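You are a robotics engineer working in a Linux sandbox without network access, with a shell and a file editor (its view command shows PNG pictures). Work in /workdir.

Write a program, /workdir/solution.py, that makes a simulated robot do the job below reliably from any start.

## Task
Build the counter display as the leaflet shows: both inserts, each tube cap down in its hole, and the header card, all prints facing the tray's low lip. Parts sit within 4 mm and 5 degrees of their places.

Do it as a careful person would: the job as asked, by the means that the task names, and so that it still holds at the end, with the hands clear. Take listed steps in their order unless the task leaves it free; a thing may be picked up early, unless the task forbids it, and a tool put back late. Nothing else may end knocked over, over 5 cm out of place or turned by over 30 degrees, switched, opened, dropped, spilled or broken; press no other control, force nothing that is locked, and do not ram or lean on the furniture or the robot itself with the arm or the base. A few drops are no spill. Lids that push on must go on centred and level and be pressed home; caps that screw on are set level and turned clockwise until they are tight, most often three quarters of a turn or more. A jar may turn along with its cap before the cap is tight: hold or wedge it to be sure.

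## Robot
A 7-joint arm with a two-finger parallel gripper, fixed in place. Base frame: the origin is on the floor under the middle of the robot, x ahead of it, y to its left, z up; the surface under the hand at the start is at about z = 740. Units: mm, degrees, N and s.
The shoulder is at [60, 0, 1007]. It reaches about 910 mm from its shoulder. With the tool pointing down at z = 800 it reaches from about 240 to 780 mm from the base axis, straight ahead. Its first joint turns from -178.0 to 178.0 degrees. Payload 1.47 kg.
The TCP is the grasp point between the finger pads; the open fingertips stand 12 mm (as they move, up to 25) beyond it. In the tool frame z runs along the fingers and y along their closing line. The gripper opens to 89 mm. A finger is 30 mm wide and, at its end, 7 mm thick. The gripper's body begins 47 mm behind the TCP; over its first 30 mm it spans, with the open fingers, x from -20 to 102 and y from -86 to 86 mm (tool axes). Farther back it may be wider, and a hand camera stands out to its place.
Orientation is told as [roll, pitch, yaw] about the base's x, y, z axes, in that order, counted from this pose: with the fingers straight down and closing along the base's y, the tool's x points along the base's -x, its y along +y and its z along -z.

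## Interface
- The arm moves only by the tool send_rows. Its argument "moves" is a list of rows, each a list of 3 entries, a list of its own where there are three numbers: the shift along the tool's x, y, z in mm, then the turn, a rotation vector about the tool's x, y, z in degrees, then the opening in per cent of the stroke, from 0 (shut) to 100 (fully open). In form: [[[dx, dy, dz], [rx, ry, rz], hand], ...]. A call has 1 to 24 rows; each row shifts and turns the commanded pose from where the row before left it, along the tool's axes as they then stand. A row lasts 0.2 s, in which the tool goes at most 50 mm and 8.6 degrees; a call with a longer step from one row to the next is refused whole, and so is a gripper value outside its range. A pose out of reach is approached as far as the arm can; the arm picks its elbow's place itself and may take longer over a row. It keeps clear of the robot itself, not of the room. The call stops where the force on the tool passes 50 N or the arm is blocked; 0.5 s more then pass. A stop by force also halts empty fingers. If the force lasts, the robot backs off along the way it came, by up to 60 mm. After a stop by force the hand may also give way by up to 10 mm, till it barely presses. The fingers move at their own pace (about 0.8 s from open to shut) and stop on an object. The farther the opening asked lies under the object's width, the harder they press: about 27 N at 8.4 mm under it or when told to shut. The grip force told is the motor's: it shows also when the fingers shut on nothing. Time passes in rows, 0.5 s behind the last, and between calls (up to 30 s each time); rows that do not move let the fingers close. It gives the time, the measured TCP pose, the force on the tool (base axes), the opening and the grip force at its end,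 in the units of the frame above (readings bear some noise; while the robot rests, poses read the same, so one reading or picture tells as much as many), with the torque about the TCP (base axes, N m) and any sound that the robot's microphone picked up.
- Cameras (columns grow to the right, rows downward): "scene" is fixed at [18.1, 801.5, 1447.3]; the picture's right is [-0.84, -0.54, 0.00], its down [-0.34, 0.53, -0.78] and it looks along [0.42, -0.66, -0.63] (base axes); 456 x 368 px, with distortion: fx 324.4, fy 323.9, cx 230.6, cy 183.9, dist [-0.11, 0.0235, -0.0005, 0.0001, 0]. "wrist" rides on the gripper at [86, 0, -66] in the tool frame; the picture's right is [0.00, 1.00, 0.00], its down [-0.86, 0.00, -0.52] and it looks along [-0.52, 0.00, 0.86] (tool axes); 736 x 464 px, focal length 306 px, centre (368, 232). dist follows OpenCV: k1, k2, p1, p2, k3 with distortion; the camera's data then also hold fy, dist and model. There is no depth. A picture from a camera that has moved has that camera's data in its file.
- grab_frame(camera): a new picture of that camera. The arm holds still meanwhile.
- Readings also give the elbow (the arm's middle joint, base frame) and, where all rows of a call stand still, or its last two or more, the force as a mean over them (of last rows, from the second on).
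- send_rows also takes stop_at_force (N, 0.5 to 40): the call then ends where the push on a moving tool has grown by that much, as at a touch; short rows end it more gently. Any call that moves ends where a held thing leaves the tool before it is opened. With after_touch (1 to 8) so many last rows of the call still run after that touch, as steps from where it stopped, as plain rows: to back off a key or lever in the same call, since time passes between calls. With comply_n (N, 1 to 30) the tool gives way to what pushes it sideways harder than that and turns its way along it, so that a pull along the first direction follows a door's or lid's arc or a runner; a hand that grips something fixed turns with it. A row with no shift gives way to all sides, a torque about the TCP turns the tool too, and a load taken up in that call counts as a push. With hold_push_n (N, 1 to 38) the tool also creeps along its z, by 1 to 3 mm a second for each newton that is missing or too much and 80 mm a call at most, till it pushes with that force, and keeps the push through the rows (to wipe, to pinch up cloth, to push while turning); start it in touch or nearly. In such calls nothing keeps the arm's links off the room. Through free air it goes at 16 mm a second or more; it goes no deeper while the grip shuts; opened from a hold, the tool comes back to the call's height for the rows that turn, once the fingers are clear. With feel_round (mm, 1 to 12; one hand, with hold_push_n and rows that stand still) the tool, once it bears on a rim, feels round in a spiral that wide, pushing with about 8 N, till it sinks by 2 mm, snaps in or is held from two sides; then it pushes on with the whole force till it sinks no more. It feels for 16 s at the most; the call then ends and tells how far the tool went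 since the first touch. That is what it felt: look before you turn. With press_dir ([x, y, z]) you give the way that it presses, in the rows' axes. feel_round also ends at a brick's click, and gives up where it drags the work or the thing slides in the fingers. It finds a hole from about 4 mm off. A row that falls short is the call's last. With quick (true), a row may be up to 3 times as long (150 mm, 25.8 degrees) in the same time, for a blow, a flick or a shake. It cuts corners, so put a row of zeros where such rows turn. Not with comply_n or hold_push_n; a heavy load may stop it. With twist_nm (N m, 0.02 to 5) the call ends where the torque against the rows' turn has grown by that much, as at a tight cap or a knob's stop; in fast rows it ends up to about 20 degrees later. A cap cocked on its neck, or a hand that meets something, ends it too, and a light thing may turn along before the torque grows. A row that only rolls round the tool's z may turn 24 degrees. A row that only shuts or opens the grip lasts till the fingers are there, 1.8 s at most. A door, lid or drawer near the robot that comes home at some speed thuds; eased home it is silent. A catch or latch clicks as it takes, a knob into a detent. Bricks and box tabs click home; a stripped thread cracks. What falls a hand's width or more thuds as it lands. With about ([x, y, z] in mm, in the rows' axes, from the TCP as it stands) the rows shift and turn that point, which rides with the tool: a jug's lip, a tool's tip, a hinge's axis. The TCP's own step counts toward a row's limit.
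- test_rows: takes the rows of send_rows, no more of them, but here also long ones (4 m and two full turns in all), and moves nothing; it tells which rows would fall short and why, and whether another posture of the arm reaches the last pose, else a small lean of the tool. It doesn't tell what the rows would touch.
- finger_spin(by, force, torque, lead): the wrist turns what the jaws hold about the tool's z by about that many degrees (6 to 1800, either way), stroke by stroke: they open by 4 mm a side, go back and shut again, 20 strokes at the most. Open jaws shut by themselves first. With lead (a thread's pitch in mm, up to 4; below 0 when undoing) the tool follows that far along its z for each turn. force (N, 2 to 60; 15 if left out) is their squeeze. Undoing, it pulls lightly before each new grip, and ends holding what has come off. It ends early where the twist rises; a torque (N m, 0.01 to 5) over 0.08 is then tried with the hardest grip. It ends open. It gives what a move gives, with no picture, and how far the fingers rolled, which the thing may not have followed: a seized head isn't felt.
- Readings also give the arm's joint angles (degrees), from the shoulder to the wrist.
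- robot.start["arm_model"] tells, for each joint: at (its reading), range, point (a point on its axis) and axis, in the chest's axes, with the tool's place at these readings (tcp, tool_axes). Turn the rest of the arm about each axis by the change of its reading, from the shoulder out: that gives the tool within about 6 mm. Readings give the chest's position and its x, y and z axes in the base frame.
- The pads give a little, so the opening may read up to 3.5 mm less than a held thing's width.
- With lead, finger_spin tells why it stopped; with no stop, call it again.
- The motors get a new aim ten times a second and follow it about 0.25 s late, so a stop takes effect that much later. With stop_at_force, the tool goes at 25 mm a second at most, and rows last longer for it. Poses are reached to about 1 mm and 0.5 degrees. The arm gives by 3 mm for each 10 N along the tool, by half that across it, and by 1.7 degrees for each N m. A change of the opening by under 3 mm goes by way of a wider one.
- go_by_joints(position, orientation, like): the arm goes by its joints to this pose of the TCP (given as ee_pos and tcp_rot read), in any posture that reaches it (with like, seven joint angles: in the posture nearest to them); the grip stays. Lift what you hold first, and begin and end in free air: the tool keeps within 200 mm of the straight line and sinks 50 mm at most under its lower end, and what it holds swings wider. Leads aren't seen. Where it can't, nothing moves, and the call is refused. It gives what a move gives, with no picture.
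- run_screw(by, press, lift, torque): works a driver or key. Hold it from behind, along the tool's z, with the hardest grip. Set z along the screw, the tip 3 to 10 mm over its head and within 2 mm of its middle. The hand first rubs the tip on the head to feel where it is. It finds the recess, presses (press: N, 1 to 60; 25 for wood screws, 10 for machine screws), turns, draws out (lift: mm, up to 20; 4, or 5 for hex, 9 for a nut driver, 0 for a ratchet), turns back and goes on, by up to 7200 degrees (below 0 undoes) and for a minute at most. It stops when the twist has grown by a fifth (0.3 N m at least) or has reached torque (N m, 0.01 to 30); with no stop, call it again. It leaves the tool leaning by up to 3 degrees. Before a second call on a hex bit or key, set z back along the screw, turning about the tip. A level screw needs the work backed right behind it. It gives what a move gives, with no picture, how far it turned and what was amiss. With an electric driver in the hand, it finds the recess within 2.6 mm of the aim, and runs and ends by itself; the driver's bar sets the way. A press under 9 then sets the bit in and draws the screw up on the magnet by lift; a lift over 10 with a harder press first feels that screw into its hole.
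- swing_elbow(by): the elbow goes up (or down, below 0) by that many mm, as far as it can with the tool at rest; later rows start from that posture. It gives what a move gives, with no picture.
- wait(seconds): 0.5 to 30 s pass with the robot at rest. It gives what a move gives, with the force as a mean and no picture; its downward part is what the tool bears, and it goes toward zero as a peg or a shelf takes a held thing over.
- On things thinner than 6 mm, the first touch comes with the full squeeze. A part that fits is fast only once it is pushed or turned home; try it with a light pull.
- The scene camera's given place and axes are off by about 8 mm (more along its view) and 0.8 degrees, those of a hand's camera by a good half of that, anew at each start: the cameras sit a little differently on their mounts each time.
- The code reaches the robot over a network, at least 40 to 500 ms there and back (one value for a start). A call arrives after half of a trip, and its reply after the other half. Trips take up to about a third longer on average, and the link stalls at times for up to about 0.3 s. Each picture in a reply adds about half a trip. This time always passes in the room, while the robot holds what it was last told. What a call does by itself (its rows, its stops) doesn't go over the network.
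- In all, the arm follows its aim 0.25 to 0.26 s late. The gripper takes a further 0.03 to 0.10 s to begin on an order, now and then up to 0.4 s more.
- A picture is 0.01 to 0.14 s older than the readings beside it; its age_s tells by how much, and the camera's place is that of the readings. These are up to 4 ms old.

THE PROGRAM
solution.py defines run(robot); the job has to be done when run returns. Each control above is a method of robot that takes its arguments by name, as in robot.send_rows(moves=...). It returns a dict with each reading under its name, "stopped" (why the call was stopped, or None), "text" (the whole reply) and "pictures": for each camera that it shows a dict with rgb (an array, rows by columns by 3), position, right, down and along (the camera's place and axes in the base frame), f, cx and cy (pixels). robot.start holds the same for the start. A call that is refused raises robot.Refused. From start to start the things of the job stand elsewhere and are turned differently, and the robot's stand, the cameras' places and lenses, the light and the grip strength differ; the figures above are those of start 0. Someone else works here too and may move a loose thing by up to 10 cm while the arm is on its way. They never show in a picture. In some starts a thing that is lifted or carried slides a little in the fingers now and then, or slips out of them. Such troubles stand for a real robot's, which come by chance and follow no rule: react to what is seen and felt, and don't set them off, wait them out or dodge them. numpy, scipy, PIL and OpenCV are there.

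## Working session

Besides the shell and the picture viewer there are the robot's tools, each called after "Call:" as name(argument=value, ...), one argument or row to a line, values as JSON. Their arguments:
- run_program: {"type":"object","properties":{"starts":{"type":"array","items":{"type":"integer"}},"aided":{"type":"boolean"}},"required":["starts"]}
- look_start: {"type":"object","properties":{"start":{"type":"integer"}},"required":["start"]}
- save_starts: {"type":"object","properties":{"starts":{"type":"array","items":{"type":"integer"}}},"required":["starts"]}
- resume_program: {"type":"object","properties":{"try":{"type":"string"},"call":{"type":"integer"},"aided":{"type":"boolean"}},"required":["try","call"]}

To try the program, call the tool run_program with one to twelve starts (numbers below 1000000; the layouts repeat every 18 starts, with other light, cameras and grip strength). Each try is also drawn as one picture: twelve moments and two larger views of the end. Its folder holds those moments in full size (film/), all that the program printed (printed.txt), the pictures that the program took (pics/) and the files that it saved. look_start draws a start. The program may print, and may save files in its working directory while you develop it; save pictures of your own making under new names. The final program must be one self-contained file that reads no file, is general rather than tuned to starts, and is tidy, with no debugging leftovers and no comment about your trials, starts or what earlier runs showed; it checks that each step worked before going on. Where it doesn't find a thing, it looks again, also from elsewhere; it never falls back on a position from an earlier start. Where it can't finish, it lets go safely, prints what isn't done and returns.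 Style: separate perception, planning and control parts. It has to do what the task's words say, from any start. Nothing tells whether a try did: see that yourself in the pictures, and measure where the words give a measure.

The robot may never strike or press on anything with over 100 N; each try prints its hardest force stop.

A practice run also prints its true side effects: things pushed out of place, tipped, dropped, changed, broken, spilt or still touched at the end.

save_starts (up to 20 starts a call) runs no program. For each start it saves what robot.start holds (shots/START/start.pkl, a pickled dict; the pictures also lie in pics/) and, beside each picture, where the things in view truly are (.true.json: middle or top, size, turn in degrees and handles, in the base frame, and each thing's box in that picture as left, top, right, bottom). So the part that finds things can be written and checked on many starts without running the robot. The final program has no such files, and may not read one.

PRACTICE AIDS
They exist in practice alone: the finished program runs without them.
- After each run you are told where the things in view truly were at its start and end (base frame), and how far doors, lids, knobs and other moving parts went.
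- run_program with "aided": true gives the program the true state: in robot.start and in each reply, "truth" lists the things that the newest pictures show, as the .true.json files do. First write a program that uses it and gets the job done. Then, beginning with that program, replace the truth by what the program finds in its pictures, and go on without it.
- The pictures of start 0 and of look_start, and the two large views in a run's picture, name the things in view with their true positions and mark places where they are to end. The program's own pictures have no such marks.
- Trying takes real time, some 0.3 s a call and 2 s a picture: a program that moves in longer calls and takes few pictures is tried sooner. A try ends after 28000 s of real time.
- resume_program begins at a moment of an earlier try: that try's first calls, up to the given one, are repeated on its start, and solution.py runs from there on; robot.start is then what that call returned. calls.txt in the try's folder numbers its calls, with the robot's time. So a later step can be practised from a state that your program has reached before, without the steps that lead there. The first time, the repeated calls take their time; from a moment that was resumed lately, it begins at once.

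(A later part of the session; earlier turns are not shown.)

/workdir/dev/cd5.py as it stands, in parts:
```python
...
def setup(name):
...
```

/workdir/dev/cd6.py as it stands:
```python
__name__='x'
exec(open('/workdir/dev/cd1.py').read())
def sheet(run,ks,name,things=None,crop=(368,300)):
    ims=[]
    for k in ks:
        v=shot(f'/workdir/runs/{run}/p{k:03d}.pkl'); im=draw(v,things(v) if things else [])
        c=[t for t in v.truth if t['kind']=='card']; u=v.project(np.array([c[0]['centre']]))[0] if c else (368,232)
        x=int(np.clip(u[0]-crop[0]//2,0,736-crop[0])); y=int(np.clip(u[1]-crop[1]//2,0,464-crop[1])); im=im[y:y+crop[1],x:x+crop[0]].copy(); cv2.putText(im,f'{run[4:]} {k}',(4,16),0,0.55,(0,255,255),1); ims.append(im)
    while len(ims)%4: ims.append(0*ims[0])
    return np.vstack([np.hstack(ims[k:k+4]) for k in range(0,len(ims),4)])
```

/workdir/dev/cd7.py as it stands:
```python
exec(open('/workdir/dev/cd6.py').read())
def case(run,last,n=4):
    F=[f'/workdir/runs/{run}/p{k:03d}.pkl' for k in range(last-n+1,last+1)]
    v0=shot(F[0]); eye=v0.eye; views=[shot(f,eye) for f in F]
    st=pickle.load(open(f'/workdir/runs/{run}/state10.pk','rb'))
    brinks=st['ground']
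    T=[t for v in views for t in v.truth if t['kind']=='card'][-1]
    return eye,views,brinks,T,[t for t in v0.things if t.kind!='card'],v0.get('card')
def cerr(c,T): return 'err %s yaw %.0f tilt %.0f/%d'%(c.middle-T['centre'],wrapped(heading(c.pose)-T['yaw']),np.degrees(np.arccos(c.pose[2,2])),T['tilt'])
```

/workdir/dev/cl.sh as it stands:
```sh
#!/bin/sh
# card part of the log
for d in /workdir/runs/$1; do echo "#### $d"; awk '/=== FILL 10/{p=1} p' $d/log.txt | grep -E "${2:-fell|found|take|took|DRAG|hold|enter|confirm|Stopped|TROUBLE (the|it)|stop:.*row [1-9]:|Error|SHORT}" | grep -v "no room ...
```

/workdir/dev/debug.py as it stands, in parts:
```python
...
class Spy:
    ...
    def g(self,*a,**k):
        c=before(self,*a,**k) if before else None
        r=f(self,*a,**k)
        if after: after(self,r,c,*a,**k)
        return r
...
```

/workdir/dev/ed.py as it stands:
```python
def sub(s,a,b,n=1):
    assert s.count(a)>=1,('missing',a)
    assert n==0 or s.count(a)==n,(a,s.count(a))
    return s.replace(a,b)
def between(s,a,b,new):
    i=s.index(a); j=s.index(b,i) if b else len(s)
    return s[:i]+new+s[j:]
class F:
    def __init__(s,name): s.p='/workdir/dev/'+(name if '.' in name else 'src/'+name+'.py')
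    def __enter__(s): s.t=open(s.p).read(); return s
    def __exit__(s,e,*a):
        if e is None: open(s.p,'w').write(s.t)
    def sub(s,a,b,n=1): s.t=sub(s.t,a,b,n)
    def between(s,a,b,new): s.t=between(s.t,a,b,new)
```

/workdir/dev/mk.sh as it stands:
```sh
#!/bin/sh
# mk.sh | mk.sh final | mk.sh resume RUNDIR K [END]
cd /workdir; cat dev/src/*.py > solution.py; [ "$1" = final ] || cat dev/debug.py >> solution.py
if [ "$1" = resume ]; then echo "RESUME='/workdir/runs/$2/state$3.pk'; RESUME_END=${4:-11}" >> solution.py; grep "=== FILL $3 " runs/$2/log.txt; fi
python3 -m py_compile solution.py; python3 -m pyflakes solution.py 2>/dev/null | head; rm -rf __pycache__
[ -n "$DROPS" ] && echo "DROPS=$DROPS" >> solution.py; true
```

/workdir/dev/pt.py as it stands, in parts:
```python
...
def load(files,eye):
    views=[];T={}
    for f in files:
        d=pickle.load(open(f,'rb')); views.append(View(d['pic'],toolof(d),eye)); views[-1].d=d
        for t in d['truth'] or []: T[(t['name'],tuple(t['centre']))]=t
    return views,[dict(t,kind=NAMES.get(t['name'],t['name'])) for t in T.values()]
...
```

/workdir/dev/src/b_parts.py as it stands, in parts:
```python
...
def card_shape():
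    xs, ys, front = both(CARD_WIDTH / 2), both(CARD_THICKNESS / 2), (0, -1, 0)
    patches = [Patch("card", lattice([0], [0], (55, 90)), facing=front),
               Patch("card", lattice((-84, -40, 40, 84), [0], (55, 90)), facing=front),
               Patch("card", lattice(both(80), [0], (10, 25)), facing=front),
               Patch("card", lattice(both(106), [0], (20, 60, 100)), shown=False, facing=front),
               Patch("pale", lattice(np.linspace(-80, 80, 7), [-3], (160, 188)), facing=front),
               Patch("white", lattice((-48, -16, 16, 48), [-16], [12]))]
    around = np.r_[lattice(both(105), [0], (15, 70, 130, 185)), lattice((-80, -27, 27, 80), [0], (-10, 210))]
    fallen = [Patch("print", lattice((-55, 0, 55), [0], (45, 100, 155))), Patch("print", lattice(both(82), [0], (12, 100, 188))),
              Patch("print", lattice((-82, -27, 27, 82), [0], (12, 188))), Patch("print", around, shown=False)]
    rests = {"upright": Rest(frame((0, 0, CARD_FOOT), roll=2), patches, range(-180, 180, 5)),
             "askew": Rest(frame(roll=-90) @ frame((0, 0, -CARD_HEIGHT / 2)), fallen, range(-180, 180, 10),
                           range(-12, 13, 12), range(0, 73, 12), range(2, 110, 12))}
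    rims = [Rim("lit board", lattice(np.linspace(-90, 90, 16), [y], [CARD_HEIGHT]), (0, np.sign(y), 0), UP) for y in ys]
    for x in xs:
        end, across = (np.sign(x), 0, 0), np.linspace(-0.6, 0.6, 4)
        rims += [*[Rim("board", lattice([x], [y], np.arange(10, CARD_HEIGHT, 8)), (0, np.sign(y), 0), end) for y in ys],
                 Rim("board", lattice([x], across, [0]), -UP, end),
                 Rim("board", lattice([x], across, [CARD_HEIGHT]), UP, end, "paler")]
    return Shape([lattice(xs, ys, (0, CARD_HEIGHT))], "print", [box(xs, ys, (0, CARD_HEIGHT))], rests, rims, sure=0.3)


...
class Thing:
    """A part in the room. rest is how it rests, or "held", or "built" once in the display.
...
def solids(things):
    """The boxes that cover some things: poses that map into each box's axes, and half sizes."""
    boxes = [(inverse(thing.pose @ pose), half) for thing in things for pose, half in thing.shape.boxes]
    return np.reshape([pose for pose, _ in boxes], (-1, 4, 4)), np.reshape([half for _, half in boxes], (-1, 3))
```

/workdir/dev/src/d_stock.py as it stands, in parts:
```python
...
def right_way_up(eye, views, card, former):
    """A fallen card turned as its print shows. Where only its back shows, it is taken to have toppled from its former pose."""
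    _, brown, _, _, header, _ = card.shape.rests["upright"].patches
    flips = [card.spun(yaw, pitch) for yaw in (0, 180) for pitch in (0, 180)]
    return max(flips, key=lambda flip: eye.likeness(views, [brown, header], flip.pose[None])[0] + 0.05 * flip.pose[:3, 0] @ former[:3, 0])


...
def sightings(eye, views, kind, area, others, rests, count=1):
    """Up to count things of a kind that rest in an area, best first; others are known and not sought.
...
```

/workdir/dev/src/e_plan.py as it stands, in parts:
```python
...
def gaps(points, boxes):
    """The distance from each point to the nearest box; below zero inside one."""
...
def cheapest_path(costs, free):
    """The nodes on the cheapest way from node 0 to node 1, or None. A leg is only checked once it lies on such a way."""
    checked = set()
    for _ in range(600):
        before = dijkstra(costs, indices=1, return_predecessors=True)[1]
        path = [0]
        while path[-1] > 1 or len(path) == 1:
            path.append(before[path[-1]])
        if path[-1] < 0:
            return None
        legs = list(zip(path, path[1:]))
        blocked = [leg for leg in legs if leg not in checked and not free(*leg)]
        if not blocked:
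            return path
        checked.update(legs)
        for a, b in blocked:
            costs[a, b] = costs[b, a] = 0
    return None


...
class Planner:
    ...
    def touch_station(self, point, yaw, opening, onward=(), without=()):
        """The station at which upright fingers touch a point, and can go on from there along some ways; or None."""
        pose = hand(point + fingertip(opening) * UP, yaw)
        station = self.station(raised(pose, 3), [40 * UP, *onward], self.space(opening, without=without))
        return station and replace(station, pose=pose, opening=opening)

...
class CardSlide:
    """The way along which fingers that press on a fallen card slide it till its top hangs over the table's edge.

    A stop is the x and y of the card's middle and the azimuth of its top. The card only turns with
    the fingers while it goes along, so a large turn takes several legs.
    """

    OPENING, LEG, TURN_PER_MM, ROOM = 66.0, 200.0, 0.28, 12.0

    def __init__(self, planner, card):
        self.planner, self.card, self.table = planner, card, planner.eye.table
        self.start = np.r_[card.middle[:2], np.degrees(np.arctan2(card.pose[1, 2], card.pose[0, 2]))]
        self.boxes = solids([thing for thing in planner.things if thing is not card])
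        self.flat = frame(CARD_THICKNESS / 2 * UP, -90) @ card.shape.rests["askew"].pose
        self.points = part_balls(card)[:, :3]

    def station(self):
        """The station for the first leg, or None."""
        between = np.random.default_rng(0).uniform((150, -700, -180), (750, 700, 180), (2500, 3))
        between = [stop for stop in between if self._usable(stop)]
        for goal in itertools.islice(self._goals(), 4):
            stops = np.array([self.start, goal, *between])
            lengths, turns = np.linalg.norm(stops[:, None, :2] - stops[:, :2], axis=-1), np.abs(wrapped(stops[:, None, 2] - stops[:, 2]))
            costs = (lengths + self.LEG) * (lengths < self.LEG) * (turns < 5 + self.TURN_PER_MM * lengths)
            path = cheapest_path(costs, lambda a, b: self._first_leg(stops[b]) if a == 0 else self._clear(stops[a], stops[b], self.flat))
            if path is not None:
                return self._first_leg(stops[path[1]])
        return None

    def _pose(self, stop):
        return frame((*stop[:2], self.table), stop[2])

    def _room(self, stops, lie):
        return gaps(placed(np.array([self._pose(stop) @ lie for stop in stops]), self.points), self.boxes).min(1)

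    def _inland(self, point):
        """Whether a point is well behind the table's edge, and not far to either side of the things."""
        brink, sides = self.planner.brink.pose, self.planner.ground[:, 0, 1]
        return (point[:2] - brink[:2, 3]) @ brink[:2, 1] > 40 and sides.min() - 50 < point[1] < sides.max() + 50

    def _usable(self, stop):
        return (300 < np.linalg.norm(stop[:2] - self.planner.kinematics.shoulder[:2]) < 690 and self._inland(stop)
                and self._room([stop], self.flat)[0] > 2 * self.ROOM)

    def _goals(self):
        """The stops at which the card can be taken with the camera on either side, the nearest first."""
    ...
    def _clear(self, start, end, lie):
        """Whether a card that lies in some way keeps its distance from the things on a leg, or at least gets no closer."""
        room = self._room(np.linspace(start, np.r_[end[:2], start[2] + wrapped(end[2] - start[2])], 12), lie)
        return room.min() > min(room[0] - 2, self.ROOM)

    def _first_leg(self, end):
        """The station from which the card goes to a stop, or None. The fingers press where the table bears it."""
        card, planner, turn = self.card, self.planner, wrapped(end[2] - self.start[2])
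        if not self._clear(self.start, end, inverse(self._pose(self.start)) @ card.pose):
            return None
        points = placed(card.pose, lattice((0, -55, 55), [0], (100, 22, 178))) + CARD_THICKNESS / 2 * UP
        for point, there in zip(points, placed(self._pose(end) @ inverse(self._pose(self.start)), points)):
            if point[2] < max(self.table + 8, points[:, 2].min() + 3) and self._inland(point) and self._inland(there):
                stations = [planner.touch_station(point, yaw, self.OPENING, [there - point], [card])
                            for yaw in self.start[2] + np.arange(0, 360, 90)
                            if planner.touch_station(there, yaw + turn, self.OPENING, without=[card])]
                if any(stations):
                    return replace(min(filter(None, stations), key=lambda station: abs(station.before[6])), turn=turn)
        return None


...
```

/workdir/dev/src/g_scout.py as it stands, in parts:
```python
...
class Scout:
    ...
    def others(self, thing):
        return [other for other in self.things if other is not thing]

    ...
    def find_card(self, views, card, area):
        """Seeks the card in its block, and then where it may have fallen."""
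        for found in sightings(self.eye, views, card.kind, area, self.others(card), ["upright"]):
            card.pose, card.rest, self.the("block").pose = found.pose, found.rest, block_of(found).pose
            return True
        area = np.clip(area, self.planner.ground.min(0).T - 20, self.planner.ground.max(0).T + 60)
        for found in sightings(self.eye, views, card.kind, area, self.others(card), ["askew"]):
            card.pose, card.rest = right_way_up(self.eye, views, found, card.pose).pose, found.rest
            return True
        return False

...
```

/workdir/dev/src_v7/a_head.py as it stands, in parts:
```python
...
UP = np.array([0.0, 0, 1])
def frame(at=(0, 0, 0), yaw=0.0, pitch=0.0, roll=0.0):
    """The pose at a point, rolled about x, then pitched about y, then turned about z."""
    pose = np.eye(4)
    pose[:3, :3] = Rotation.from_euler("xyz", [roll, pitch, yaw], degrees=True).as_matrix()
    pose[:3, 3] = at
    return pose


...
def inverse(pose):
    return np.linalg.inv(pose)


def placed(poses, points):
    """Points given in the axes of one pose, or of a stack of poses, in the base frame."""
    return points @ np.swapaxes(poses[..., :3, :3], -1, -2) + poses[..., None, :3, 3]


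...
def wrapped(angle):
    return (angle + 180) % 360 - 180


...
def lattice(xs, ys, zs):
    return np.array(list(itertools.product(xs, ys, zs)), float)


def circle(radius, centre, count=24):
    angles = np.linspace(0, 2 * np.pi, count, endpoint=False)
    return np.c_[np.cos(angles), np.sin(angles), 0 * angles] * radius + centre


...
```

View /workdir/view/a.png

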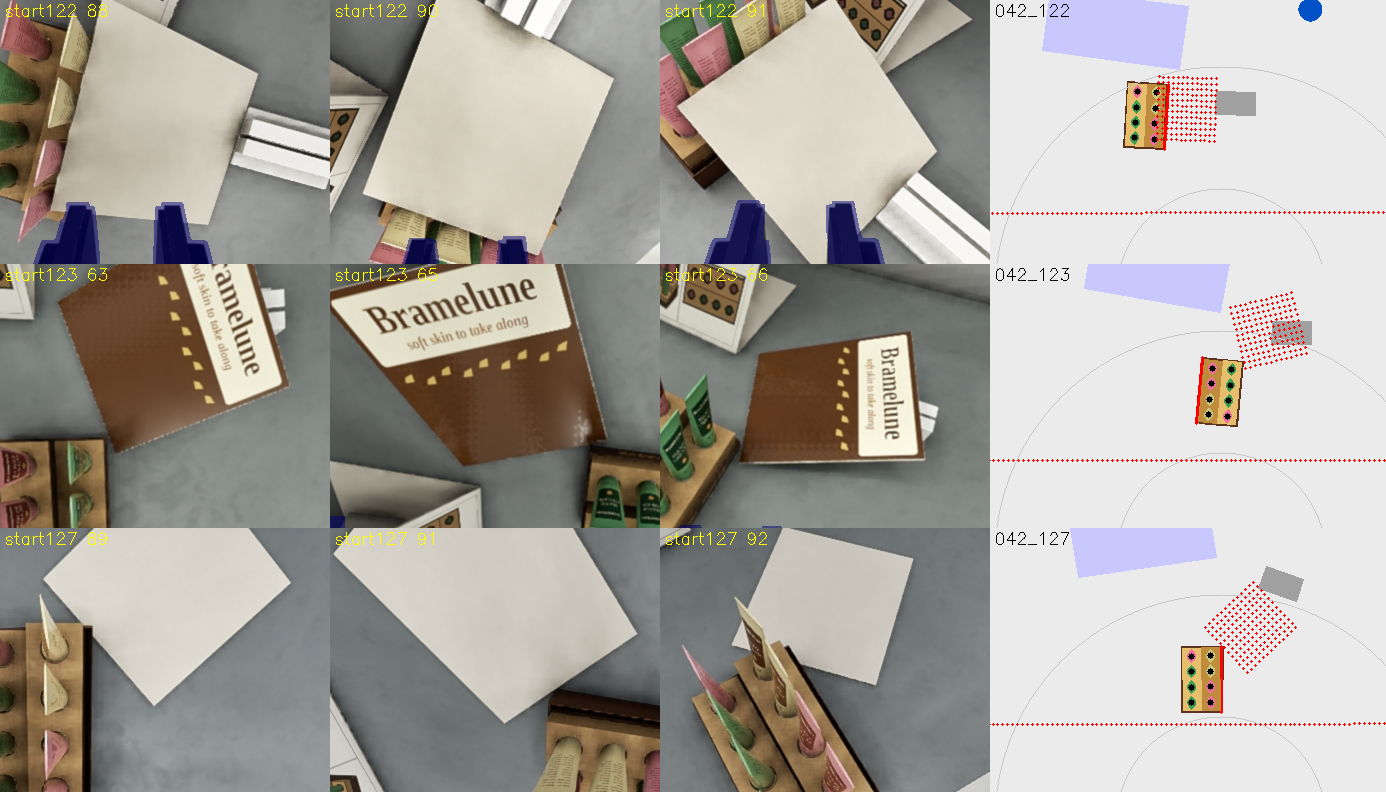

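```bash
cd /workdir; python3 - <<'E'
exec(open('/workdir/dev/ed.py').read())
with F('e_plan') as f:
    f.sub("OPENING, LEG, TURN_PER_MM, ROOM = 66.0, 200.0, 0.28, 12.0","OPENING, LEG, TURN_PER_MM, ROOM, GRAZE = 66.0, 280.0, 0.28, 12.0, 5.0")
    f.sub('''        self.boxes = solids([thing for thing in planner.things if thing is not card])
''','''        into, half = solids([thing for thing in planner.things if thing is not card])
        self.boxes = frame(50 * UP) @ into, half + 50 * UP
''')
    f.sub('''        between = np.random.default_rng(0).uniform((150, -700, -180), (750, 700, 180), (2500, 3))
        between = [stop for stop in between if self._usable(stop)]
''','''        anywhere = np.random.default_rng(0).uniform((150, -700, -180), (750, 700, 180), (2500, 3))
        ways = np.vstack([circle(length, (0, 0, 0), 36) for length in range(70, int(self.LEG), 50)])
        between = [stop for stop in (*anywhere, *(self.start + placed(frame(yaw=self.start[2]), ways))) if self._usable(stop)]
''')
    f.sub('''        """Whether a card that lies in some way keeps its distance from the things on a leg, or at least gets no closer."""
        room = self._room(np.linspace(start, np.r_[end[:2], start[2] + wrapped(end[2] - start[2])], 12), lie)
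        return room.min() > min(room[0] - 2, self.ROOM)
''','''        """Whether a card that lies in some way keeps its distance from the things on a leg, or just grazes those that it is near."""
        room = self._room(np.linspace(start, np.r_[end[:2], start[2] + wrapped(end[2] - start[2])], 24), lie)
        return room.min() > (self.ROOM if room[0] > 2 * self.ROOM else min(room[0], 0) - self.GRAZE)
''')
E
(python3 dev/cd5.py 039_{0,1,2,3,4,5,6,7} > /tmp/a.txt 2>&1 &); python3 dev/cd5.py 042_122 042_123 042_127 039_{10,8,9,11} 041_3 > /tmp/b.txt 2>&1; sleep 10; head -30 /tmp/b.txt | cut -c1-130; cat /tmp/a.txt /tmp/b.txt | awk '/^0/{printf "\n%s ",$1} /drag/{printf "d"} /MOVE/{printf "M"} /built/{printf "!"} /STUCK/{printf " STUCK"}'
```

```text
042_122 [619. 103. 791.] tilt 60 face down
   STUCK 4.3s
042_123 [ 748. -144.  771.] tilt 72 face up
   STUCK 2.2s
042_127 [648. -89. 742.] tilt 90 face down
   drag near True at [ 0.  0. 21.] way [-88. -82.   0.] turn 0 j7 38 2.0s 0.3s
   drag near False at [ 0.  0. 21.] way [-150. -133.    0.] turn 47 j7 28 2.1s 0.3s
   MOVE near False -> built [491.  -1. 844.] cost 190/0/31 tool z [ 0.87  0.   -0.5 ] hold [ 70.   0. 202.] 1.8s
039_10 [690.   2. 773.] tilt 72 face down
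   drag near True at [ -5. -74.  -3.] way [-145.  -39.    0.] turn 69 j7 -3 1.3s 0.4s
   drag near False at [ 0.  0. 21.] way [ -13. -236.    0.] turn 25 j7 14 1.7s 0.2s
   MOVE near False -> built [610.  88. 844.] cost 190/0/34 tool z [ 0.87 -0.   -0.5 ] hold [ 70.   0. 202.] 1.7s
039_8 [618. -35. 825.] tilt 34 face down
   MOVE near True -> askew [ 554. -199.  810.] cost 30/2/42 tool z [-0.15 -0.54 -0.83] hold [ 74.   0. 194.] 5.3s
   drag near False at [ 0.  0. 21.] way [ -97. -228.    0.] turn 72 j7 39 0.9s 0.3s
   MOVE near False -> built [601.  86. 845.] cost 206/0/28 tool z [ 0.16 -0.85 -0.5 ] hold [ 30.   0. 202.] 2.1s
039_9 [460.  29. 742.] tilt 90 face down
   drag near False at [ 0.  0. 21.] way [ -31. -116.    0.] turn 0 j7 -11 1.6s 0.3s
   drag near False at [ 0.  0. 21.] way [ -68. -222.    0.] turn -15 j7 -28 1.4s 0.3s
   MOVE near False -> built [546. 288. 844.] cost 190/0/42 tool z [ 0.87  0.   -0.5 ] hold [ 70.   0. 202.] 1.7s
039_11 [ 576. -173.  766.] tilt 90 face down
   MOVE near False -> built [640.  78. 844.] cost 190/20/25 tool z [ 0.25  0.84 -0.48] hold [ 70.   0. 202.] 1.0s
041_3 [694. 149. 824.] tilt 34 face down
   MOVE near True -> askew [578. -96. 810.] cost 127/17/48 tool z [ 0.25 -0.77 -0.59] hold [193.   0.  83.] 4.6s
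   drag near False at [ 0.  0. 21.] way [-164.  -88.    0.] turn 48 j7 -30 0.8s 0.3s
   drag near False at [30. 72. 21.] way [  98. -113.    0.] turn 61 j7 7 2.6s 0.4s
   drag near False at [ 0.  0. 21.] way [-180.  -10.    0.] turn 52 j7 23 2.0s 0.3s
   MOVE near False -> built [682. 229. 844.] cost 190/0/52 tool z [ 0.87 -0.   -0.5 ] hold [ 70.   0. 202.] 1.8s

039_0 MdddM!
039_1 MdddddM!
039_2 MdM!
039_3 MddM!
039_4 MddM!
039_5 ddd
042_122  STUCK
042_123  STUCK
042_127 ddM!
039_10 ddM!
039_8 MdM!
039_9 ddM!
039_11 M!
041_3 MdddM!
```

```bash
cd /workdir; cat > /tmp/t.py <<'E'
exec(open('/workdir/dev/cd5.py').read().split("for name in sys.argv")[0])
for name in ('042_122','042_123'):
    P,c,place=setup(name); S=CardSlide(P,c); print(name,[g.round() for g in itertools.islice(S._goals(),6)],S.start)
    lie=inverse(S._pose(S.start))@c.pose
    pts=placed(c.pose, lattice((0, -55, 55), [0], (100, 22, 178)))
    for p in pts[[1,4,7]]: print(p.round(),[bool(P.touch_station(p,y,66,without=[c])) for y in S.start[2]+np.arange(0,360,90)])
    for a in (-110,-100,-90,-80,-70,70,80,90,100,110):
        for L in (170,220,270):
            w=frame(yaw=S.start[2]+a)[:3,0]*L
            if w[0]<0: print(a,w.round(),S._room(np.linspace(S.start,S.start+w,24),lie).min().round(1),bool(S._first_leg(S.start+w)),'usable',S._inland(S.start+w),S._room([S.start+w],S.flat).round())
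E
python3 /tmp/t.py
```

```text
042_122 [array([ 359.,  337., -180.]), array([ 359.,  377., -180.]), array([ 359.,  417., -180.]), array([ 359.,  457., -180.]), array([ 359.,  497., -180.]), array([ 361., -303., -180.])] [619.44 103.5   88.14]
[617.  36. 752.] [True, False, True, False]
[672.  34. 752.] [True, False, True, False]
[562.  37. 752.] [True, False, True, True]
70 [-158.   63.    0.] -11.7 False usable True [-24.]
70 [-204.   82.    0.] -12.1 False usable True [-12.]
70 [-251.  101.    0.] -12.2 False usable True [35.]
80 [-166.   35.    0.] -7.4 False usable True [-27.]
80 [-215.   45.    0.] -7.5 False usable True [-2.]
80 [-264.   55.    0.] -8.4 False usable True [47.]
90 [-170.    6.    0.] -1.3 True usable True [-24.]
90 [-220.    7.    0.] -1.2 False usable True [1.]
90 [-270.    9.    0.] -1.3 False usable True [51.]
100 [-168.  -24.    0.] -14.3 False usable True [-11.]
100 [-218.  -31.    0.] -14.5 False usable True [-1.]
100 [-267.  -38.    0.] -15.1 False usable True [47.]
110 [-162.  -53.    0.] -26.9 False usable True [17.]
110 [-209.  -69.    0.] -27.6 False usable True [35.]
110 [-257.  -84.    0.] -27.2 False usable True [63.]
042_123 [array([ 411., -305., -180.]), array([ 411., -345., -180.]), array([ 411., -385., -180.]), array([ 411., -425., -180.]), array([ 411., -465., -180.]), array([ 410.,  295., -180.])] [ 748.1  -144.32  -75.97]
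[730. -72. 748.] [True, True, True, True]
[783. -59. 748.] [False, False, False, False]
[677. -86. 747.] [False, False, False, False]
-110 [-169.   18.    0.] -27.5 False usable True [-27.]
-110 [-219.   23.    0.] -27.5 False usable True [-27.]
-110 [-269.   28.    0.] -27.5 False usable True [-26.]
-100 [-170.  -12.   -0.] -19.5 False usable True [-20.]
-100 [-219.  -15.   -0.] -19.5 False usable True [-19.]
-100 [-269.  -19.   -0.] -19.5 False usable True [-14.]
-90 [-165.  -41.   -0.] -0.1 False usable True [-1.]
-90 [-213.  -53.   -0.] -0.2 False usable True [15.]
-90 [-262.  -65.   -0.] 0.1 False usable True [32.]
-80 [-155.  -69.   -0.] -6.0 False usable True [0.]
-80 [-201.  -90.   -0.] -6.3 False usable True [49.]
-80 [-247. -110.   -0.] -4.3 False usable True [75.]
-70 [-141.  -95.   -0.] -10.7 False usable True [-6.]
-70 [-182. -123.   -0.] -11.2 False usable True [39.]
-70 [-224. -151.   -0.] -8.5 False usable True [86.]
```

```bash
cd /workdir; python3 - <<'E'
exec(open('/workdir/dev/ed.py').read())
with F('e_plan') as f:
    f.between('''                stations = [planner.touch_station(point, yaw, self.OPENING, [there - point], [card])''','''        return None


@dataclass
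class Place''','''                tracks = ([planner.touch_station(point + share * (there - point), yaw + share * turn, self.OPENING, without=[card])
                           for share in np.linspace(0, 1, 8)] for yaw in self.start[2] + np.arange(0, 360, 90))
                rolls = [(max(abs(station.before[6]) for station in track), track[0]) for track in tracks if all(track)]
                roll, station = min(rolls, key=lambda entry: entry[0], default=(180, None))
                if roll < 150:
                    return replace(station, way=there - point, turn=turn)
''')
    f.sub("OPENING, LEG, TURN_PER_MM, ROOM, GRAZE = 66.0, 280.0, 0.28, 12.0, 5.0","OPENING, LEG, TURN_PER_MM, ROOM, GRAZE = 66.0, 280.0, 0.28, 12.0, 7.0")
E
cat > dev/cdall.sh <<'E'
#!/bin/bash
cd /workdir; N=("$@"); H=$(( (${#N[@]}+1)/2 ))
python3 dev/cd5.py ${N[@]:0:$H} > /tmp/a.txt 2>&1 & python3 dev/cd5.py ${N[@]:$H} > /tmp/b.txt 2>&1; wait
cat /tmp/a.txt /tmp/b.txt | awk '/^0/{printf " | %s ",$1} /drag/{printf "d"} /MOVE/{printf "M"} /built/{printf "!"} /STUCK/{printf " STUCK"} /Error/{print}'; echo
E
chmod +x dev/cdall.sh; dev/cdall.sh 042_122 042_123 042_127 039_{10,8,9,11} 041_3 039_{0,1,2,3,4,5,6,7}; head -14 /tmp/a.txt | cut -c1-130; grep -h drag /tmp/a.txt /tmp/b.txt | awk '{print $NF}' | sort -n | tail -3
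```

```text
 | 042_122 dM! | 042_123 ddddM! | 042_127 ddM! | 039_10 ddM! | 039_8 MdM! | 039_9 ddM! | 039_11 M! | 041_3 MdddM! | 039_0 MdddM! | 039_1 MdddddM! | 039_2 MdM! | 039_3 MddM! | 039_4 MddM! | 039_5 ddddM! | 039_6 ddddM! | 039_7 MdM!
042_122 [619. 103. 791.] tilt 60 face down
   drag near True at [ -2. -68. -18.] way [-238.   27.    0.] turn 26 j7 96 1.9s 0.7s
   MOVE near False -> built [596. 167. 844.] cost 198/0/53 tool z [ 0.35 -0.79 -0.5 ] hold [ 50.   0. 202.] 2.3s
042_123 [ 748. -144.  771.] tilt 72 face up
   drag near False at [-18.  72.  -3.] way [-247. -110.    0.] turn 0 j7 70 0.7s 1.1s
   drag near False at [ 0.  0. 21.] way [ 26. -94.   0.] turn -29 j7 -44 0.9s 0.5s
   drag near False at [ 0.  0. 21.] way [-68. 135.   0.] turn -45 j7 -22 0.8s 0.4s
   drag near False at [ 0.  0. 21.] way [-48. -92.   0.] turn -31 j7 31 1.9s 0.4s
   MOVE near False -> built [567.  64. 844.] cost 190/0/34 tool z [ 0.87  0.   -0.5 ] hold [ 70.   0. 202.] 2.0s
042_127 [648. -89. 742.] tilt 90 face down
   drag near True at [ 0.  0. 21.] way [-88. -82.   0.] turn 0 j7 38 2.4s 0.4s
   drag near False at [ 0.  0. 21.] way [-150. -133.    0.] turn 47 j7 28 2.4s 0.4s
   MOVE near False -> built [491.  -1. 844.] cost 190/0/31 tool z [ 0.87  0.   -0.5 ] hold [ 70.   0. 202.] 1.9s
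039_10 [690.   2. 773.] tilt 72 face down
0.7s
0.8s
1.1s
```

```bash
cd /workdir; python3 - <<'E'
exec(open('/workdir/dev/ed.py').read())
with F('e_plan') as f:
    f.sub("for yaw in self.start[2] + np.arange(0, 360, 90))","for yaw in (self.start[2], self.start[2] + 180))")
E
dev/cdall.sh 042_122 042_123 042_127 039_{10,8,9,11} 041_3 039_{0,1,2,3,4,5,6,7}; dev/mk.sh; echo "CARDDROP=[4,7,10,9,16,5,9,12,19,6,8,14]" >> solution.py
```

```text
 | 042_122 dM! | 042_123 ddddM! | 042_127 ddM! | 039_10 ddM! | 039_8 MdM! | 039_9 ddM! | 039_11 M! | 041_3 MdddM! | 039_0 MdddM! | 039_1 MdddddM! | 039_2 MdM! | 039_3 MddM! | 039_4 MddM! | 039_5 ddddM! | 039_6 ddddM! | 039_7 MdM!
```

Call:
run_program(
  starts=[122,123,127,3,10,124],
  aided=true,
)

```text
start 122: the program ran to its end; ended at 2495 s after 1194 calls; force stops 0; side effects: none; picture: runs/043_start122/film.png
truly, at the start (base frame, mm): display tray middle [599.0, 227.0, 759.0], turned 177.0 degrees; tall display insert middle [662.0, 442.0, 767.0], turned -102.0 degrees; low display insert middle [544.0, 454.0, 756.0], turned -94.0 degrees; header card middle [633.0, -45.0, 848.0], turned -91.0 degrees; body cream travel tube middle [491.0, 629.0, 748.0], turned -103.0 degrees; body cream travel tube middle [439.0, -46.0, 748.0], turned -91.0 degrees; foot balm travel tube middle [432.0, 424.0, 748.0], turned -93.0 degrees; foot balm travel tube middle [499.0, -254.0, 748.0], turned -111.0 degrees; foot balm travel tube middle [479.0, 83.0, 748.0], turned -50.0 degrees; hand cream travel tube middle [387.0, 504.0, 748.0], turned -106.0 degrees; hand cream travel tube middle [466.0, -148.0, 748.0], turned -120.0 degrees; hand cream travel tube middle [395.0, 225.0, 748.0], turned -97.0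 degrees; slotted block middle [636.0, -45.0, 757.0], turned -91.0 degrees
truly, at the end (base frame, mm): display tray middle [599.0, 228.0, 759.0], turned 176.0 degrees; tall display insert middle [597.0, 204.0, 771.0], turned -5.0 degrees; low display insert middle [602.0, 261.0, 760.0], turned 176.0 degrees; header card middle [578.0, -285.0, 741.0], turned 24.0 degrees; body cream travel tube middle [668.0, 198.0, 830.0], turned 176.0 degrees; body cream travel tube middle [621.0, 202.0, 830.0], turned 176.0 degrees; foot balm travel tube middle [574.0, 206.0, 830.0], turned 176.0 degrees; foot balm travel tube middle [673.0, 256.0, 808.0], turned 176.0 degrees; foot balm travel tube middle [528.0, 210.0, 830.0], turned 176.0 degrees; hand cream travel tube middle [579.0, 262.0, 808.0], turned 177.0 degrees; hand cream travel tube middle [626.0, 260.0, 808.0], turned 177.0 degrees; hand cream travel tube middle [532.0, 265.0, 808.0], turned 177.0 degrees; slotted block middle [636.0, -45.0, 757.0], turned -91.0 degrees
['Stopped: could not place the card: there is no room to take it. Not done: card.'] troubles 26 finds 25 misfits 0
calls 1194 pics 175 sim 2494 real 1479 cpu 451  END card [466.3, 152.0, 90.0] rest [2.9, 1.0, 0.0]

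start 123: the program ran to its end; ended at 1453 s after 770 calls; force stops 0; side effects: none; picture: runs/043_start123/film.png
truly, at the start (base frame, mm): display tray middle [560.0, 5.0, 759.0], turned -5.0 degrees; tall display insert middle [742.0, 263.0, 767.0], turned 81.0 degrees; low display insert middle [605.0, 349.0, 756.0], turned -83.0 degrees; header card middle [737.0, -214.0, 848.0], turned -91.0 degrees; body cream travel tube middle [457.0, 365.0, 748.0], turned -84.0 degrees; body cream travel tube middle [467.0, -233.0, 748.0], turned -102.0 degrees; foot balm travel tube middle [441.0, 229.0, 748.0], turned -98.0 degrees; foot balm travel tube middle [585.0, -397.0, 748.0], turned -100.0 degrees; foot balm travel tube middle [585.0, -107.0, 748.0], turned -87.0 degrees; hand cream travel tube middle [446.0, 296.0, 748.0], turned -97.0 degrees; hand cream travel tube middle [446.0, -334.0, 748.0], turned -134.0 degrees; hand cream travel tube middle [586.0, 170.0, 748.0], turned -61.0 degrees
truly, at the end (base frame, mm): display tray middle [561.0, 6.0, 759.0], turned -5.0 degrees; tall display insert middle [564.0, 31.0, 771.0], turned 175.0 degrees; low display insert middle [559.0, -26.0, 760.0], turned 175.0 degrees; header card middle [566.0, 66.0, 844.0], turned -6.0 degrees; body cream travel tube middle [541.0, 34.0, 830.0], turned -6.0 degrees; body cream travel tube middle [493.0, 38.0, 830.0], turned -5.0 degrees; foot balm travel tube middle [634.0, 25.0, 830.0], turned -5.0 degrees; foot balm travel tube middle [489.0, -20.0, 808.0], turned -5.0 degrees; foot balm travel tube middle [587.0, 29.0, 830.0], turned -5.0 degrees; hand cream travel tube middle [630.0, -32.0, 808.0], turned -5.0 degrees; hand cream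 travel tube middle [583.0, -28.0, 808.0], turned -5.0 degrees; hand cream travel tube middle [536.0, -22.0, 808.0], turned -5.0 degrees
[] troubles 6 finds 6 misfits 0
calls 770 pics 101 sim 1453 real 790 cpu 119  END card [1.5, 1.0, 1.0] rest [1.7, 1.0, 0.0]

start 127: the program ran to its end; ended at 1160 s after 793 calls; force stops 0; side effects: none; picture: runs/043_start127/film.png
truly, at the start (base frame, mm): display tray middle [490.0, 58.0, 759.0], turned -180.0 degrees; tall display insert middle [680.0, 193.0, 767.0], turned -177.0 degrees; low display insert middle [650.0, 477.0, 756.0], turned -45.0 degrees; header card middle [776.0, -182.0, 848.0], turned -109.0 degrees; body cream travel tube middle [445.0, 466.0, 748.0], turned -97.0 degrees; body cream travel tube middle [534.0, -137.0, 748.0], turned -81.0 degrees; foot balm travel tube middle [463.0, 342.0, 748.0], turned -87.0 degrees; foot balm travel tube middle [563.0, -285.0, 748.0], turned -90.0 degrees; foot balm travel tube middle [521.0, -57.0, 748.0], turned -85.0 degrees; hand cream travel tube middle [587.0, 294.0, 748.0], turned -128.0 degrees; hand cream travel tube middle [443.0, -231.0, 748.0], turned -119.0 degrees; hand cream travel tube middle [456.0, 261.0, 748.0], turned -63.0 degrees
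truly, at the end (base frame, mm): display tray middle [490.0, 56.0, 759.0], turned -180.0 degrees; tall display insert middle [491.0, 31.0, 771.0], turned -180.0 degrees; low display insert middle [490.0, 87.0, 760.0], turned 0.0 degrees; header card middle [491.0, -2.0, 844.0], turned -180.0 degrees; body cream travel tube middle [560.0, 31.0, 830.0], turned -180.0 degrees; body cream travel tube middle [514.0, 31.0, 830.0], turned -180.0 degrees; foot balm travel tube middle [467.0, 30.0, 830.0], turned -180.0 degrees; foot balm travel tube middle [561.0, 86.0, 808.0], turned -180.0 degrees; foot balm travel tube middle [420.0, 31.0, 830.0], turned -180.0 degrees; hand cream travel tube middle [467.0, 88.0, 808.0], turned -180.0 degrees; hand cream travel tube middle [514.0, 86.0, 808.0], turned -180.0 degrees; hand cream travel tube middle [420.0, 86.0, 808.0], turned -180.0 degrees
[] troubles 4 finds 4 misfits 0
calls 793 pics 103 sim 1160 real 708 cpu 112  END card [1.2, 0.0, 0.0] rest [1.3, 0.0, 0.0]

start 3: the program ran to its end; ended at 1467 s after 804 calls; force stops 0; side effects: none; picture: runs/043_start3/film.png
truly, at the start (base frame, mm): display tray middle [622.0, 218.0, 759.0], turned -79.0 degrees; tall display insert middle [712.0, 468.0, 767.0], turned -69.0 degrees; low display insert middle [572.0, 551.0, 756.0], turned 73.0 degrees; header card middle [753.0, -16.0, 848.0], turned -101.0 degrees; body cream travel tube middle [446.0, 608.0, 748.0], turned -98.0 degrees; body cream travel tube middle [496.0, -30.0, 748.0], turned -84.0 degrees; foot balm travel tube middle [431.0, 430.0, 748.0], turned -105.0 degrees; foot balm travel tube middle [472.0, -212.0, 748.0], turned -100.0 degrees; foot balm travel tube middle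 [500.0, 48.0, 748.0], turned -103.0 degrees; hand cream travel tube middle [429.0, 507.0, 748.0], turned -76.0 degrees; hand cream travel tube middle [442.0, -111.0, 748.0], turned -72.0 degrees; hand cream travel tube middle [434.0, 312.0, 748.0], turned -61.0 degrees
truly, at the end (base frame, mm): display tray middle [624.0, 218.0, 759.0], turned -78.0 degrees; tall display insert middle [649.0, 224.0, 771.0], turned 102.0 degrees; low display insert middle [595.0, 213.0, 760.0], turned -78.0 degrees; header card middle [681.0, 230.0, 844.0], turned -78.0 degrees; body cream travel tube middle [636.0, 294.0, 830.0], turned -78.0 degrees; body cream travel tube middle [645.0, 248.0, 830.0], turned -78.0 degrees; foot balm travel tube middle [653.0, 200.0, 830.0], turned -79.0 degrees; foot balm travel tube middle [580.0, 282.0, 808.0], turned -78.0 degrees; foot balm travel tube middle [664.0, 155.0, 830.0], turned -79.0 degrees; hand cream travel tube middle [590.0, 237.0, 808.0], turned -78.0 degrees; hand cream travel tube middle [600.0, 191.0, 808.0], turned -78.0 degrees; hand cream travel tube middle [609.0, 145.0, 808.0], turned -78.0 degrees; display leaflet middle [938.0, 299.0, 873.0], turned -95.0 degrees; slotted block middle [756.0, -17.0, 757.0], turned -101.0 degrees
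[] troubles 5 finds 7 misfits 0
calls 804 pics 111 sim 1466 real 892 cpu 169  END card [0.5, 0.0, 0.0] rest [3.0, 1.0, 0.0]

start 10: the program ran to its end; ended at 1641 s after 955 calls; force stops 0; side effects: none; picture: runs/043_start10/film.png
truly, at the start (base frame, mm): display tray middle [614.0, 148.0, 759.0], turned 176.0 degrees; tall display insert middle [745.0, 378.0, 767.0], turned 93.0 degrees; low display insert middle [635.0, 501.0, 756.0], turned -92.0 degrees; header card middle [730.0, -160.0, 848.0], turned -103.0 degrees; body cream travel tube middle [491.0, 563.0, 748.0], turned -91.0 degrees; body cream travel tube middle [479.0, -91.0, 748.0], turned -100.0 degrees; foot balm travel tube middle [494.0, 372.0, 748.0], turned -96.0 degrees; foot balm travel tube middle [613.0, -287.0, 748.0], turned -59.0 degrees; foot balm travel tube middle [628.0, 1.0, 748.0], turned -89.0 degrees; hand cream travel tube middle [503.0, 478.0, 748.0], turned -103.0 degrees; hand cream travel tube middle [565.0, -201.0, 748.0], turned -91.0 degrees; hand cream travel tube middle [533.0, 304.0, 748.0], turned -97.0 degrees
truly, at the end (base frame, mm): display tray middle [618.0, 146.0, 759.0], turned 176.0 degrees; tall display insert middle [616.0, 120.0, 771.0], turned 176.0 degrees; low display insert middle [621.0, 176.0, 760.0], turned -4.0 degrees; header card middle [613.0, 88.0, 844.0], turned 176.0 degrees; body cream travel tube middle [686.0, 115.0, 830.0], turned 176.0 degrees; body cream travel tube middle [639.0, 118.0, 830.0], turned 176.0 degrees; foot balm travel tube middle [593.0, 121.0, 830.0], turned 176.0 degrees; foot balm travel tube middle [692.0, 172.0, 808.0], turned 176.0 degrees; foot balm travel tube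 middle [545.0, 125.0, 830.0], turned 176.0 degrees; hand cream travel tube middle [597.0, 177.0, 808.0], turned 176.0 degrees; hand cream travel tube middle [645.0, 175.0, 808.0], turned 176.0 degrees; hand cream travel tube middle [551.0, 181.0, 808.0], turned 177.0 degrees; slotted block middle [741.0, -164.0, 757.0], turned -102.0 degrees
[] troubles 7 finds 8 misfits 1
calls 955 pics 124 sim 1641 real 960 cpu 162  END card [1.1, 0.0, 0.0] rest [1.8, 1.0, 0.0]

start 124: the program ran to its end; ended at 1329 s after 822 calls; force stops 0; side effects: none; picture: runs/043_start124/film.png
truly, at the start (base frame, mm): display tray middle [678.0, -25.0, 759.0], turned 3.0 degrees; tall display insert middle [671.0, 323.0, 767.0], turned -98.0 degrees; low display insert middle [573.0, 309.0, 756.0], turned -82.0 degrees; header card middle [684.0, -211.0, 848.0], turned -73.0 degrees; body cream travel tube middle [440.0, 426.0, 748.0], turned -66.0 degrees; body cream travel tube middle [432.0, -179.0, 748.0], turned -83.0 degrees; foot balm travel tube middle [431.0, 282.0, 748.0], turned -86.0 degrees; foot balm travel tube middle [547.0, -367.0, 748.0], turned -60.0 degrees; foot balm travel tube middle [473.0, -45.0, 748.0], turned -46.0 degrees; hand cream travel tube middle [459.0, 350.0, 748.0], turned -92.0 degrees; hand cream travel tube middle [562.0, -163.0, 748.0], turned -117.0 degrees; hand cream travel tube middle [563.0, 91.0, 748.0], turned -74.0 degrees; slotted block middle [687.0, -211.0, 757.0], turned -73.0 degrees
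truly, at the end (base frame, mm): display tray middle [679.0, -24.0, 759.0], turned 3.0 degrees; tall display insert middle [677.0, 1.0, 771.0], turned -177.0 degrees; low display insert middle [681.0, -56.0, 760.0], turned -177.0 degrees; header card middle [624.0, -11.0, 870.0], turned 3.0 degrees; body cream travel tube middle [654.0, -2.0, 830.0], turned -1.0 degrees; body cream travel tube middle [607.0, -4.0, 830.0], turned -2.0 degrees; foot balm travel tube middle [749.0, 5.0, 830.0], turned 3.0 degrees; foot balm travel tube middle [609.0, -61.0, 808.0], turned 3.0 degrees; foot balm travel tube middle [700.0, 1.0, 830.0], turned -2.0 degrees; hand cream travel tube middle [752.0, -51.0, 808.0], turned 3.0 degrees; hand cream travel tube middle [657.0, -58.0, 808.0], turned 3.0 degrees; hand cream travel tube middle [705.0, -55.0, 808.0], turned 3.0 degrees
['Stopped: there is no card that can be found and taken. Not done: card.'] troubles 8 finds 8 misfits 0
calls 822 pics 115 sim 1329 real 846 cpu 177  END card [73.8, 0.0, 20.0] rest [2.5, 5.0, 0.0]
```

```bash
cd /workdir; W=150 dev/cl.sh '043_start122' | grep -v "stop:\|hold p" | head -22;  W=150 dev/cl.sh '043_start124' | head -50
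```

```text
#### /workdir/runs/043_start122
 601   987 take card upright [633.1 -44.6 848.4] -> built [597.2 167.6 844.5] top cost 10/0/10
 613  1010   took w 3.0
 617  1016   fell [([618.0, 105.0, 787.0], 179.0, 63)] block [636.5 -44.6 757.5] tray [599.8 226.2 759.5]
 617  1016   TROUBLE the arm was stopped
 636  1047   found True askew [617.5 104.6 787.5] hd 180 err [-0.5 -0.4  0.5  0.5] tilt 63
 636  1047 DRAG card [617.5 104.6 787.5] hd 180 at [616.9  35.3 772.4] way [-237.2   25.6    0. ] turn 24
 660  1123   found True askew [405.5 152.7 772. ] hd 150 err [-0.5  0.7  1.   0.1] tilt 82
 660  1123 take card askew [405.5 152.7 772. ] -> askew [460.7  -4.3 809.8] top cost 142/33/56
 673  1170   took w 2.9
 697  1219   found True askew [465.3  -6.5 740.8] hd -88 err [ 0.3 -0.5 -0.2 -0.3] tilt 90
 737  1292 DRAG card [465.3  -6.5 740.8] hd -88 at [465.3  -6.5 761.6] way [ -71.7 -219.5    0. ] turn 60
 761  1342   found True askew [ 392.9 -226.4  741.3] hd -32 err [-0.1 -0.4  0.3 -0.3] tilt 90
 761  1342 DRAG card [ 392.9 -226.4  741.3] hd -32 at [ 392.9 -226.4  762. ] way [183.9 -56.9   0. ] turn 57
 785  1417   found True askew [ 575.4 -283.8  741.1] hd 22 err [ 0.4  0.2  0.1 -0.1] tilt 90
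 785  1417 DRAG card [ 575.4 -283.8  741.1] hd 22 at [ 575.4 -283.8  761.9] way [1.4 0.6 0. ] turn 3
 807  1476   found True askew [ 576.4 -284.8  741.2] hd 22 err [ 0.4  0.2  0.2 -0.1] tilt 90
 807  1476 DRAG card [ 576.4 -284.8  741.2] hd 22 at [ 576.4 -284.8  761.9] way [0.4 1.5 0. ] turn 3
 829  1531   found True askew [ 577.2 -284.5  740.9] hd 22 err [ 0.2  0.5 -0.1  0. ] tilt 90
 829  1531 DRAG card [ 577.2 -284.5  740.9] hd 22 at [ 577.2 -284.5  761.7] way [-0.4  1.3  0. ] turn 3
 852  1589   found True askew [ 578.1 -284.9  741. ] hd 22 err [0.1 0.1 0.  0.1] tilt 90
 852  1589 DRAG card [ 578.1 -284.9  741. ] hd 22 at [ 578.1 -284.9  761.8] way [-1.4  1.7  0. ] turn 3
#### /workdir/runs/043_start124
 681  1038 take card upright [ 684.1 -211.2  848.3] -> built [676.3  33.8 844.4] top cost 30/0/8
 692  1054   hold p090 True 0.76 [ 0.1  0.3  0.   0.1  0.  -0. ] err [ 0.1 -0.4 -0.2  0.3] tilt 2 w 2.7
 693  1056   took w 2.7
 697  1062   fell [([613.0, -8.0, 870.0], 3.0, 22)] block [ 687.3 -210.2  757.4] tray [679.4 -24.9 759.4]
 697  1062   TROUBLE the arm was stopped
 744  1143   found False upright [649.   21.5 848.3] hd 1 err [ 36.   29.5 -21.7  -2. ] tilt 22
 773  1194   TROUBLE it is lost
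 791  1224   found True askew [618.9 -28.2 842.9] hd 2 err [  5.9 -20.2 -26.1  -0.2] tilt 22
 791  1224 take card askew [618.9 -28.2 842.9] -> askew [530.1 207.1 809.7] top cost 10/0/36
 802  1259   TROUBLE the fingers missed the card
 821  1293   found True askew [678.5   5.9 742.4] hd -87 err [  54.5   16.9 -127.6  -90. ] tilt 20
Stopped: there is no card that can be found and taken. Not done: card.
```

```bash
cd /workdir; python3 - <<'E'
exec(open('/workdir/dev/ed.py').read())
with F('e_plan') as f:
    f.sub('''            costs = (lengths + self.LEG) * (lengths < self.LEG) * (turns < 5 + self.TURN_PER_MM * lengths)
''','''            turns[:, 0] -= 8
            costs = (lengths + self.LEG) * (lengths > 40) * (lengths < self.LEG) * (turns < self.TURN_PER_MM * lengths)
''')
with F('b_parts') as f:
    f.sub("range(-12, 13, 12), range(0, 73, 12), range(2, 110, 12))}","range(-12, 13, 12), range(0, 85, 12), range(2, 160, 12))}")
with F('g_scout') as f:
    f.sub('''        for found in sightings(self.eye, views, card.kind, area, self.others(card), ["askew"]):
            card.pose, card.rest = right_way_up(self.eye, views, found, card.pose).pose, found.rest
            return True
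''','''        for found in sightings(self.eye, views, card.kind, area, self.others(card), ["askew"], 2):
            if gaps(found.middle + 10 * UP, solids(self.others(card))) > -8:
                card.pose, card.rest = right_way_up(self.eye, views, found, card.pose).pose, found.rest
                return True
''')
E
grep find_card runs/043_start124/log.txt; cat > dev/cd9.py <<'E'
exec(open('/workdir/dev/cd7.py').read())
def refind(run,k,verbose=False):
    d=pickle.load(open(f'/workdir/runs/{run}/fc{k+1:03d}.pk','rb')); eye,views,ground,T,things,c0=case(run,k,d['n'])
    things=[Thing(*t) for t in d['things']]; t0=time.time()
    area=np.clip(d['area'],ground.min(0).T-20,ground.max(0).T+60)
    up=sightings(eye,views,'card',d['area'],things,['upright'])
    found=sightings(eye,views,'card',area,things,['askew'],2)
    print(run,k,'up',len(up),[(cerr(right_way_up(eye,views,c,d['pose']),T),'%.0f'%gaps(c.middle+10*UP,solids(things))) for c in found],'%.0fs'%(time.time()-t0),flush=True)
    return eye,views,things,found,area,T
if len(sys.argv)>1:
    for k in sys.argv[2:]: refind(sys.argv[1],int(k))
E
K=$(grep find_card runs/043_start124/log.txt | sed 's/.*p0*\([0-9]*\) .*/\1/' | tr '\n' ' '); python3 dev/cd9.py 043_start124 $K
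```

```text
 716  1092   find_card p095 4
 744  1143   find_card p102 7
 791  1224   find_card p109 4
 821  1293   find_card p114 4
043_start124 95 up 0 [] 15s
043_start124 102 up 0 [] 20s
043_start124 109 up 0 [('err [0.61 0.28 0.57] yaw 0 tilt 22/22', '-1')] 11s
043_start124 114 up 0 [('err [ 53.66  42.12 -67.92] yaw -85 tilt 89/20', '14')] 11s
```

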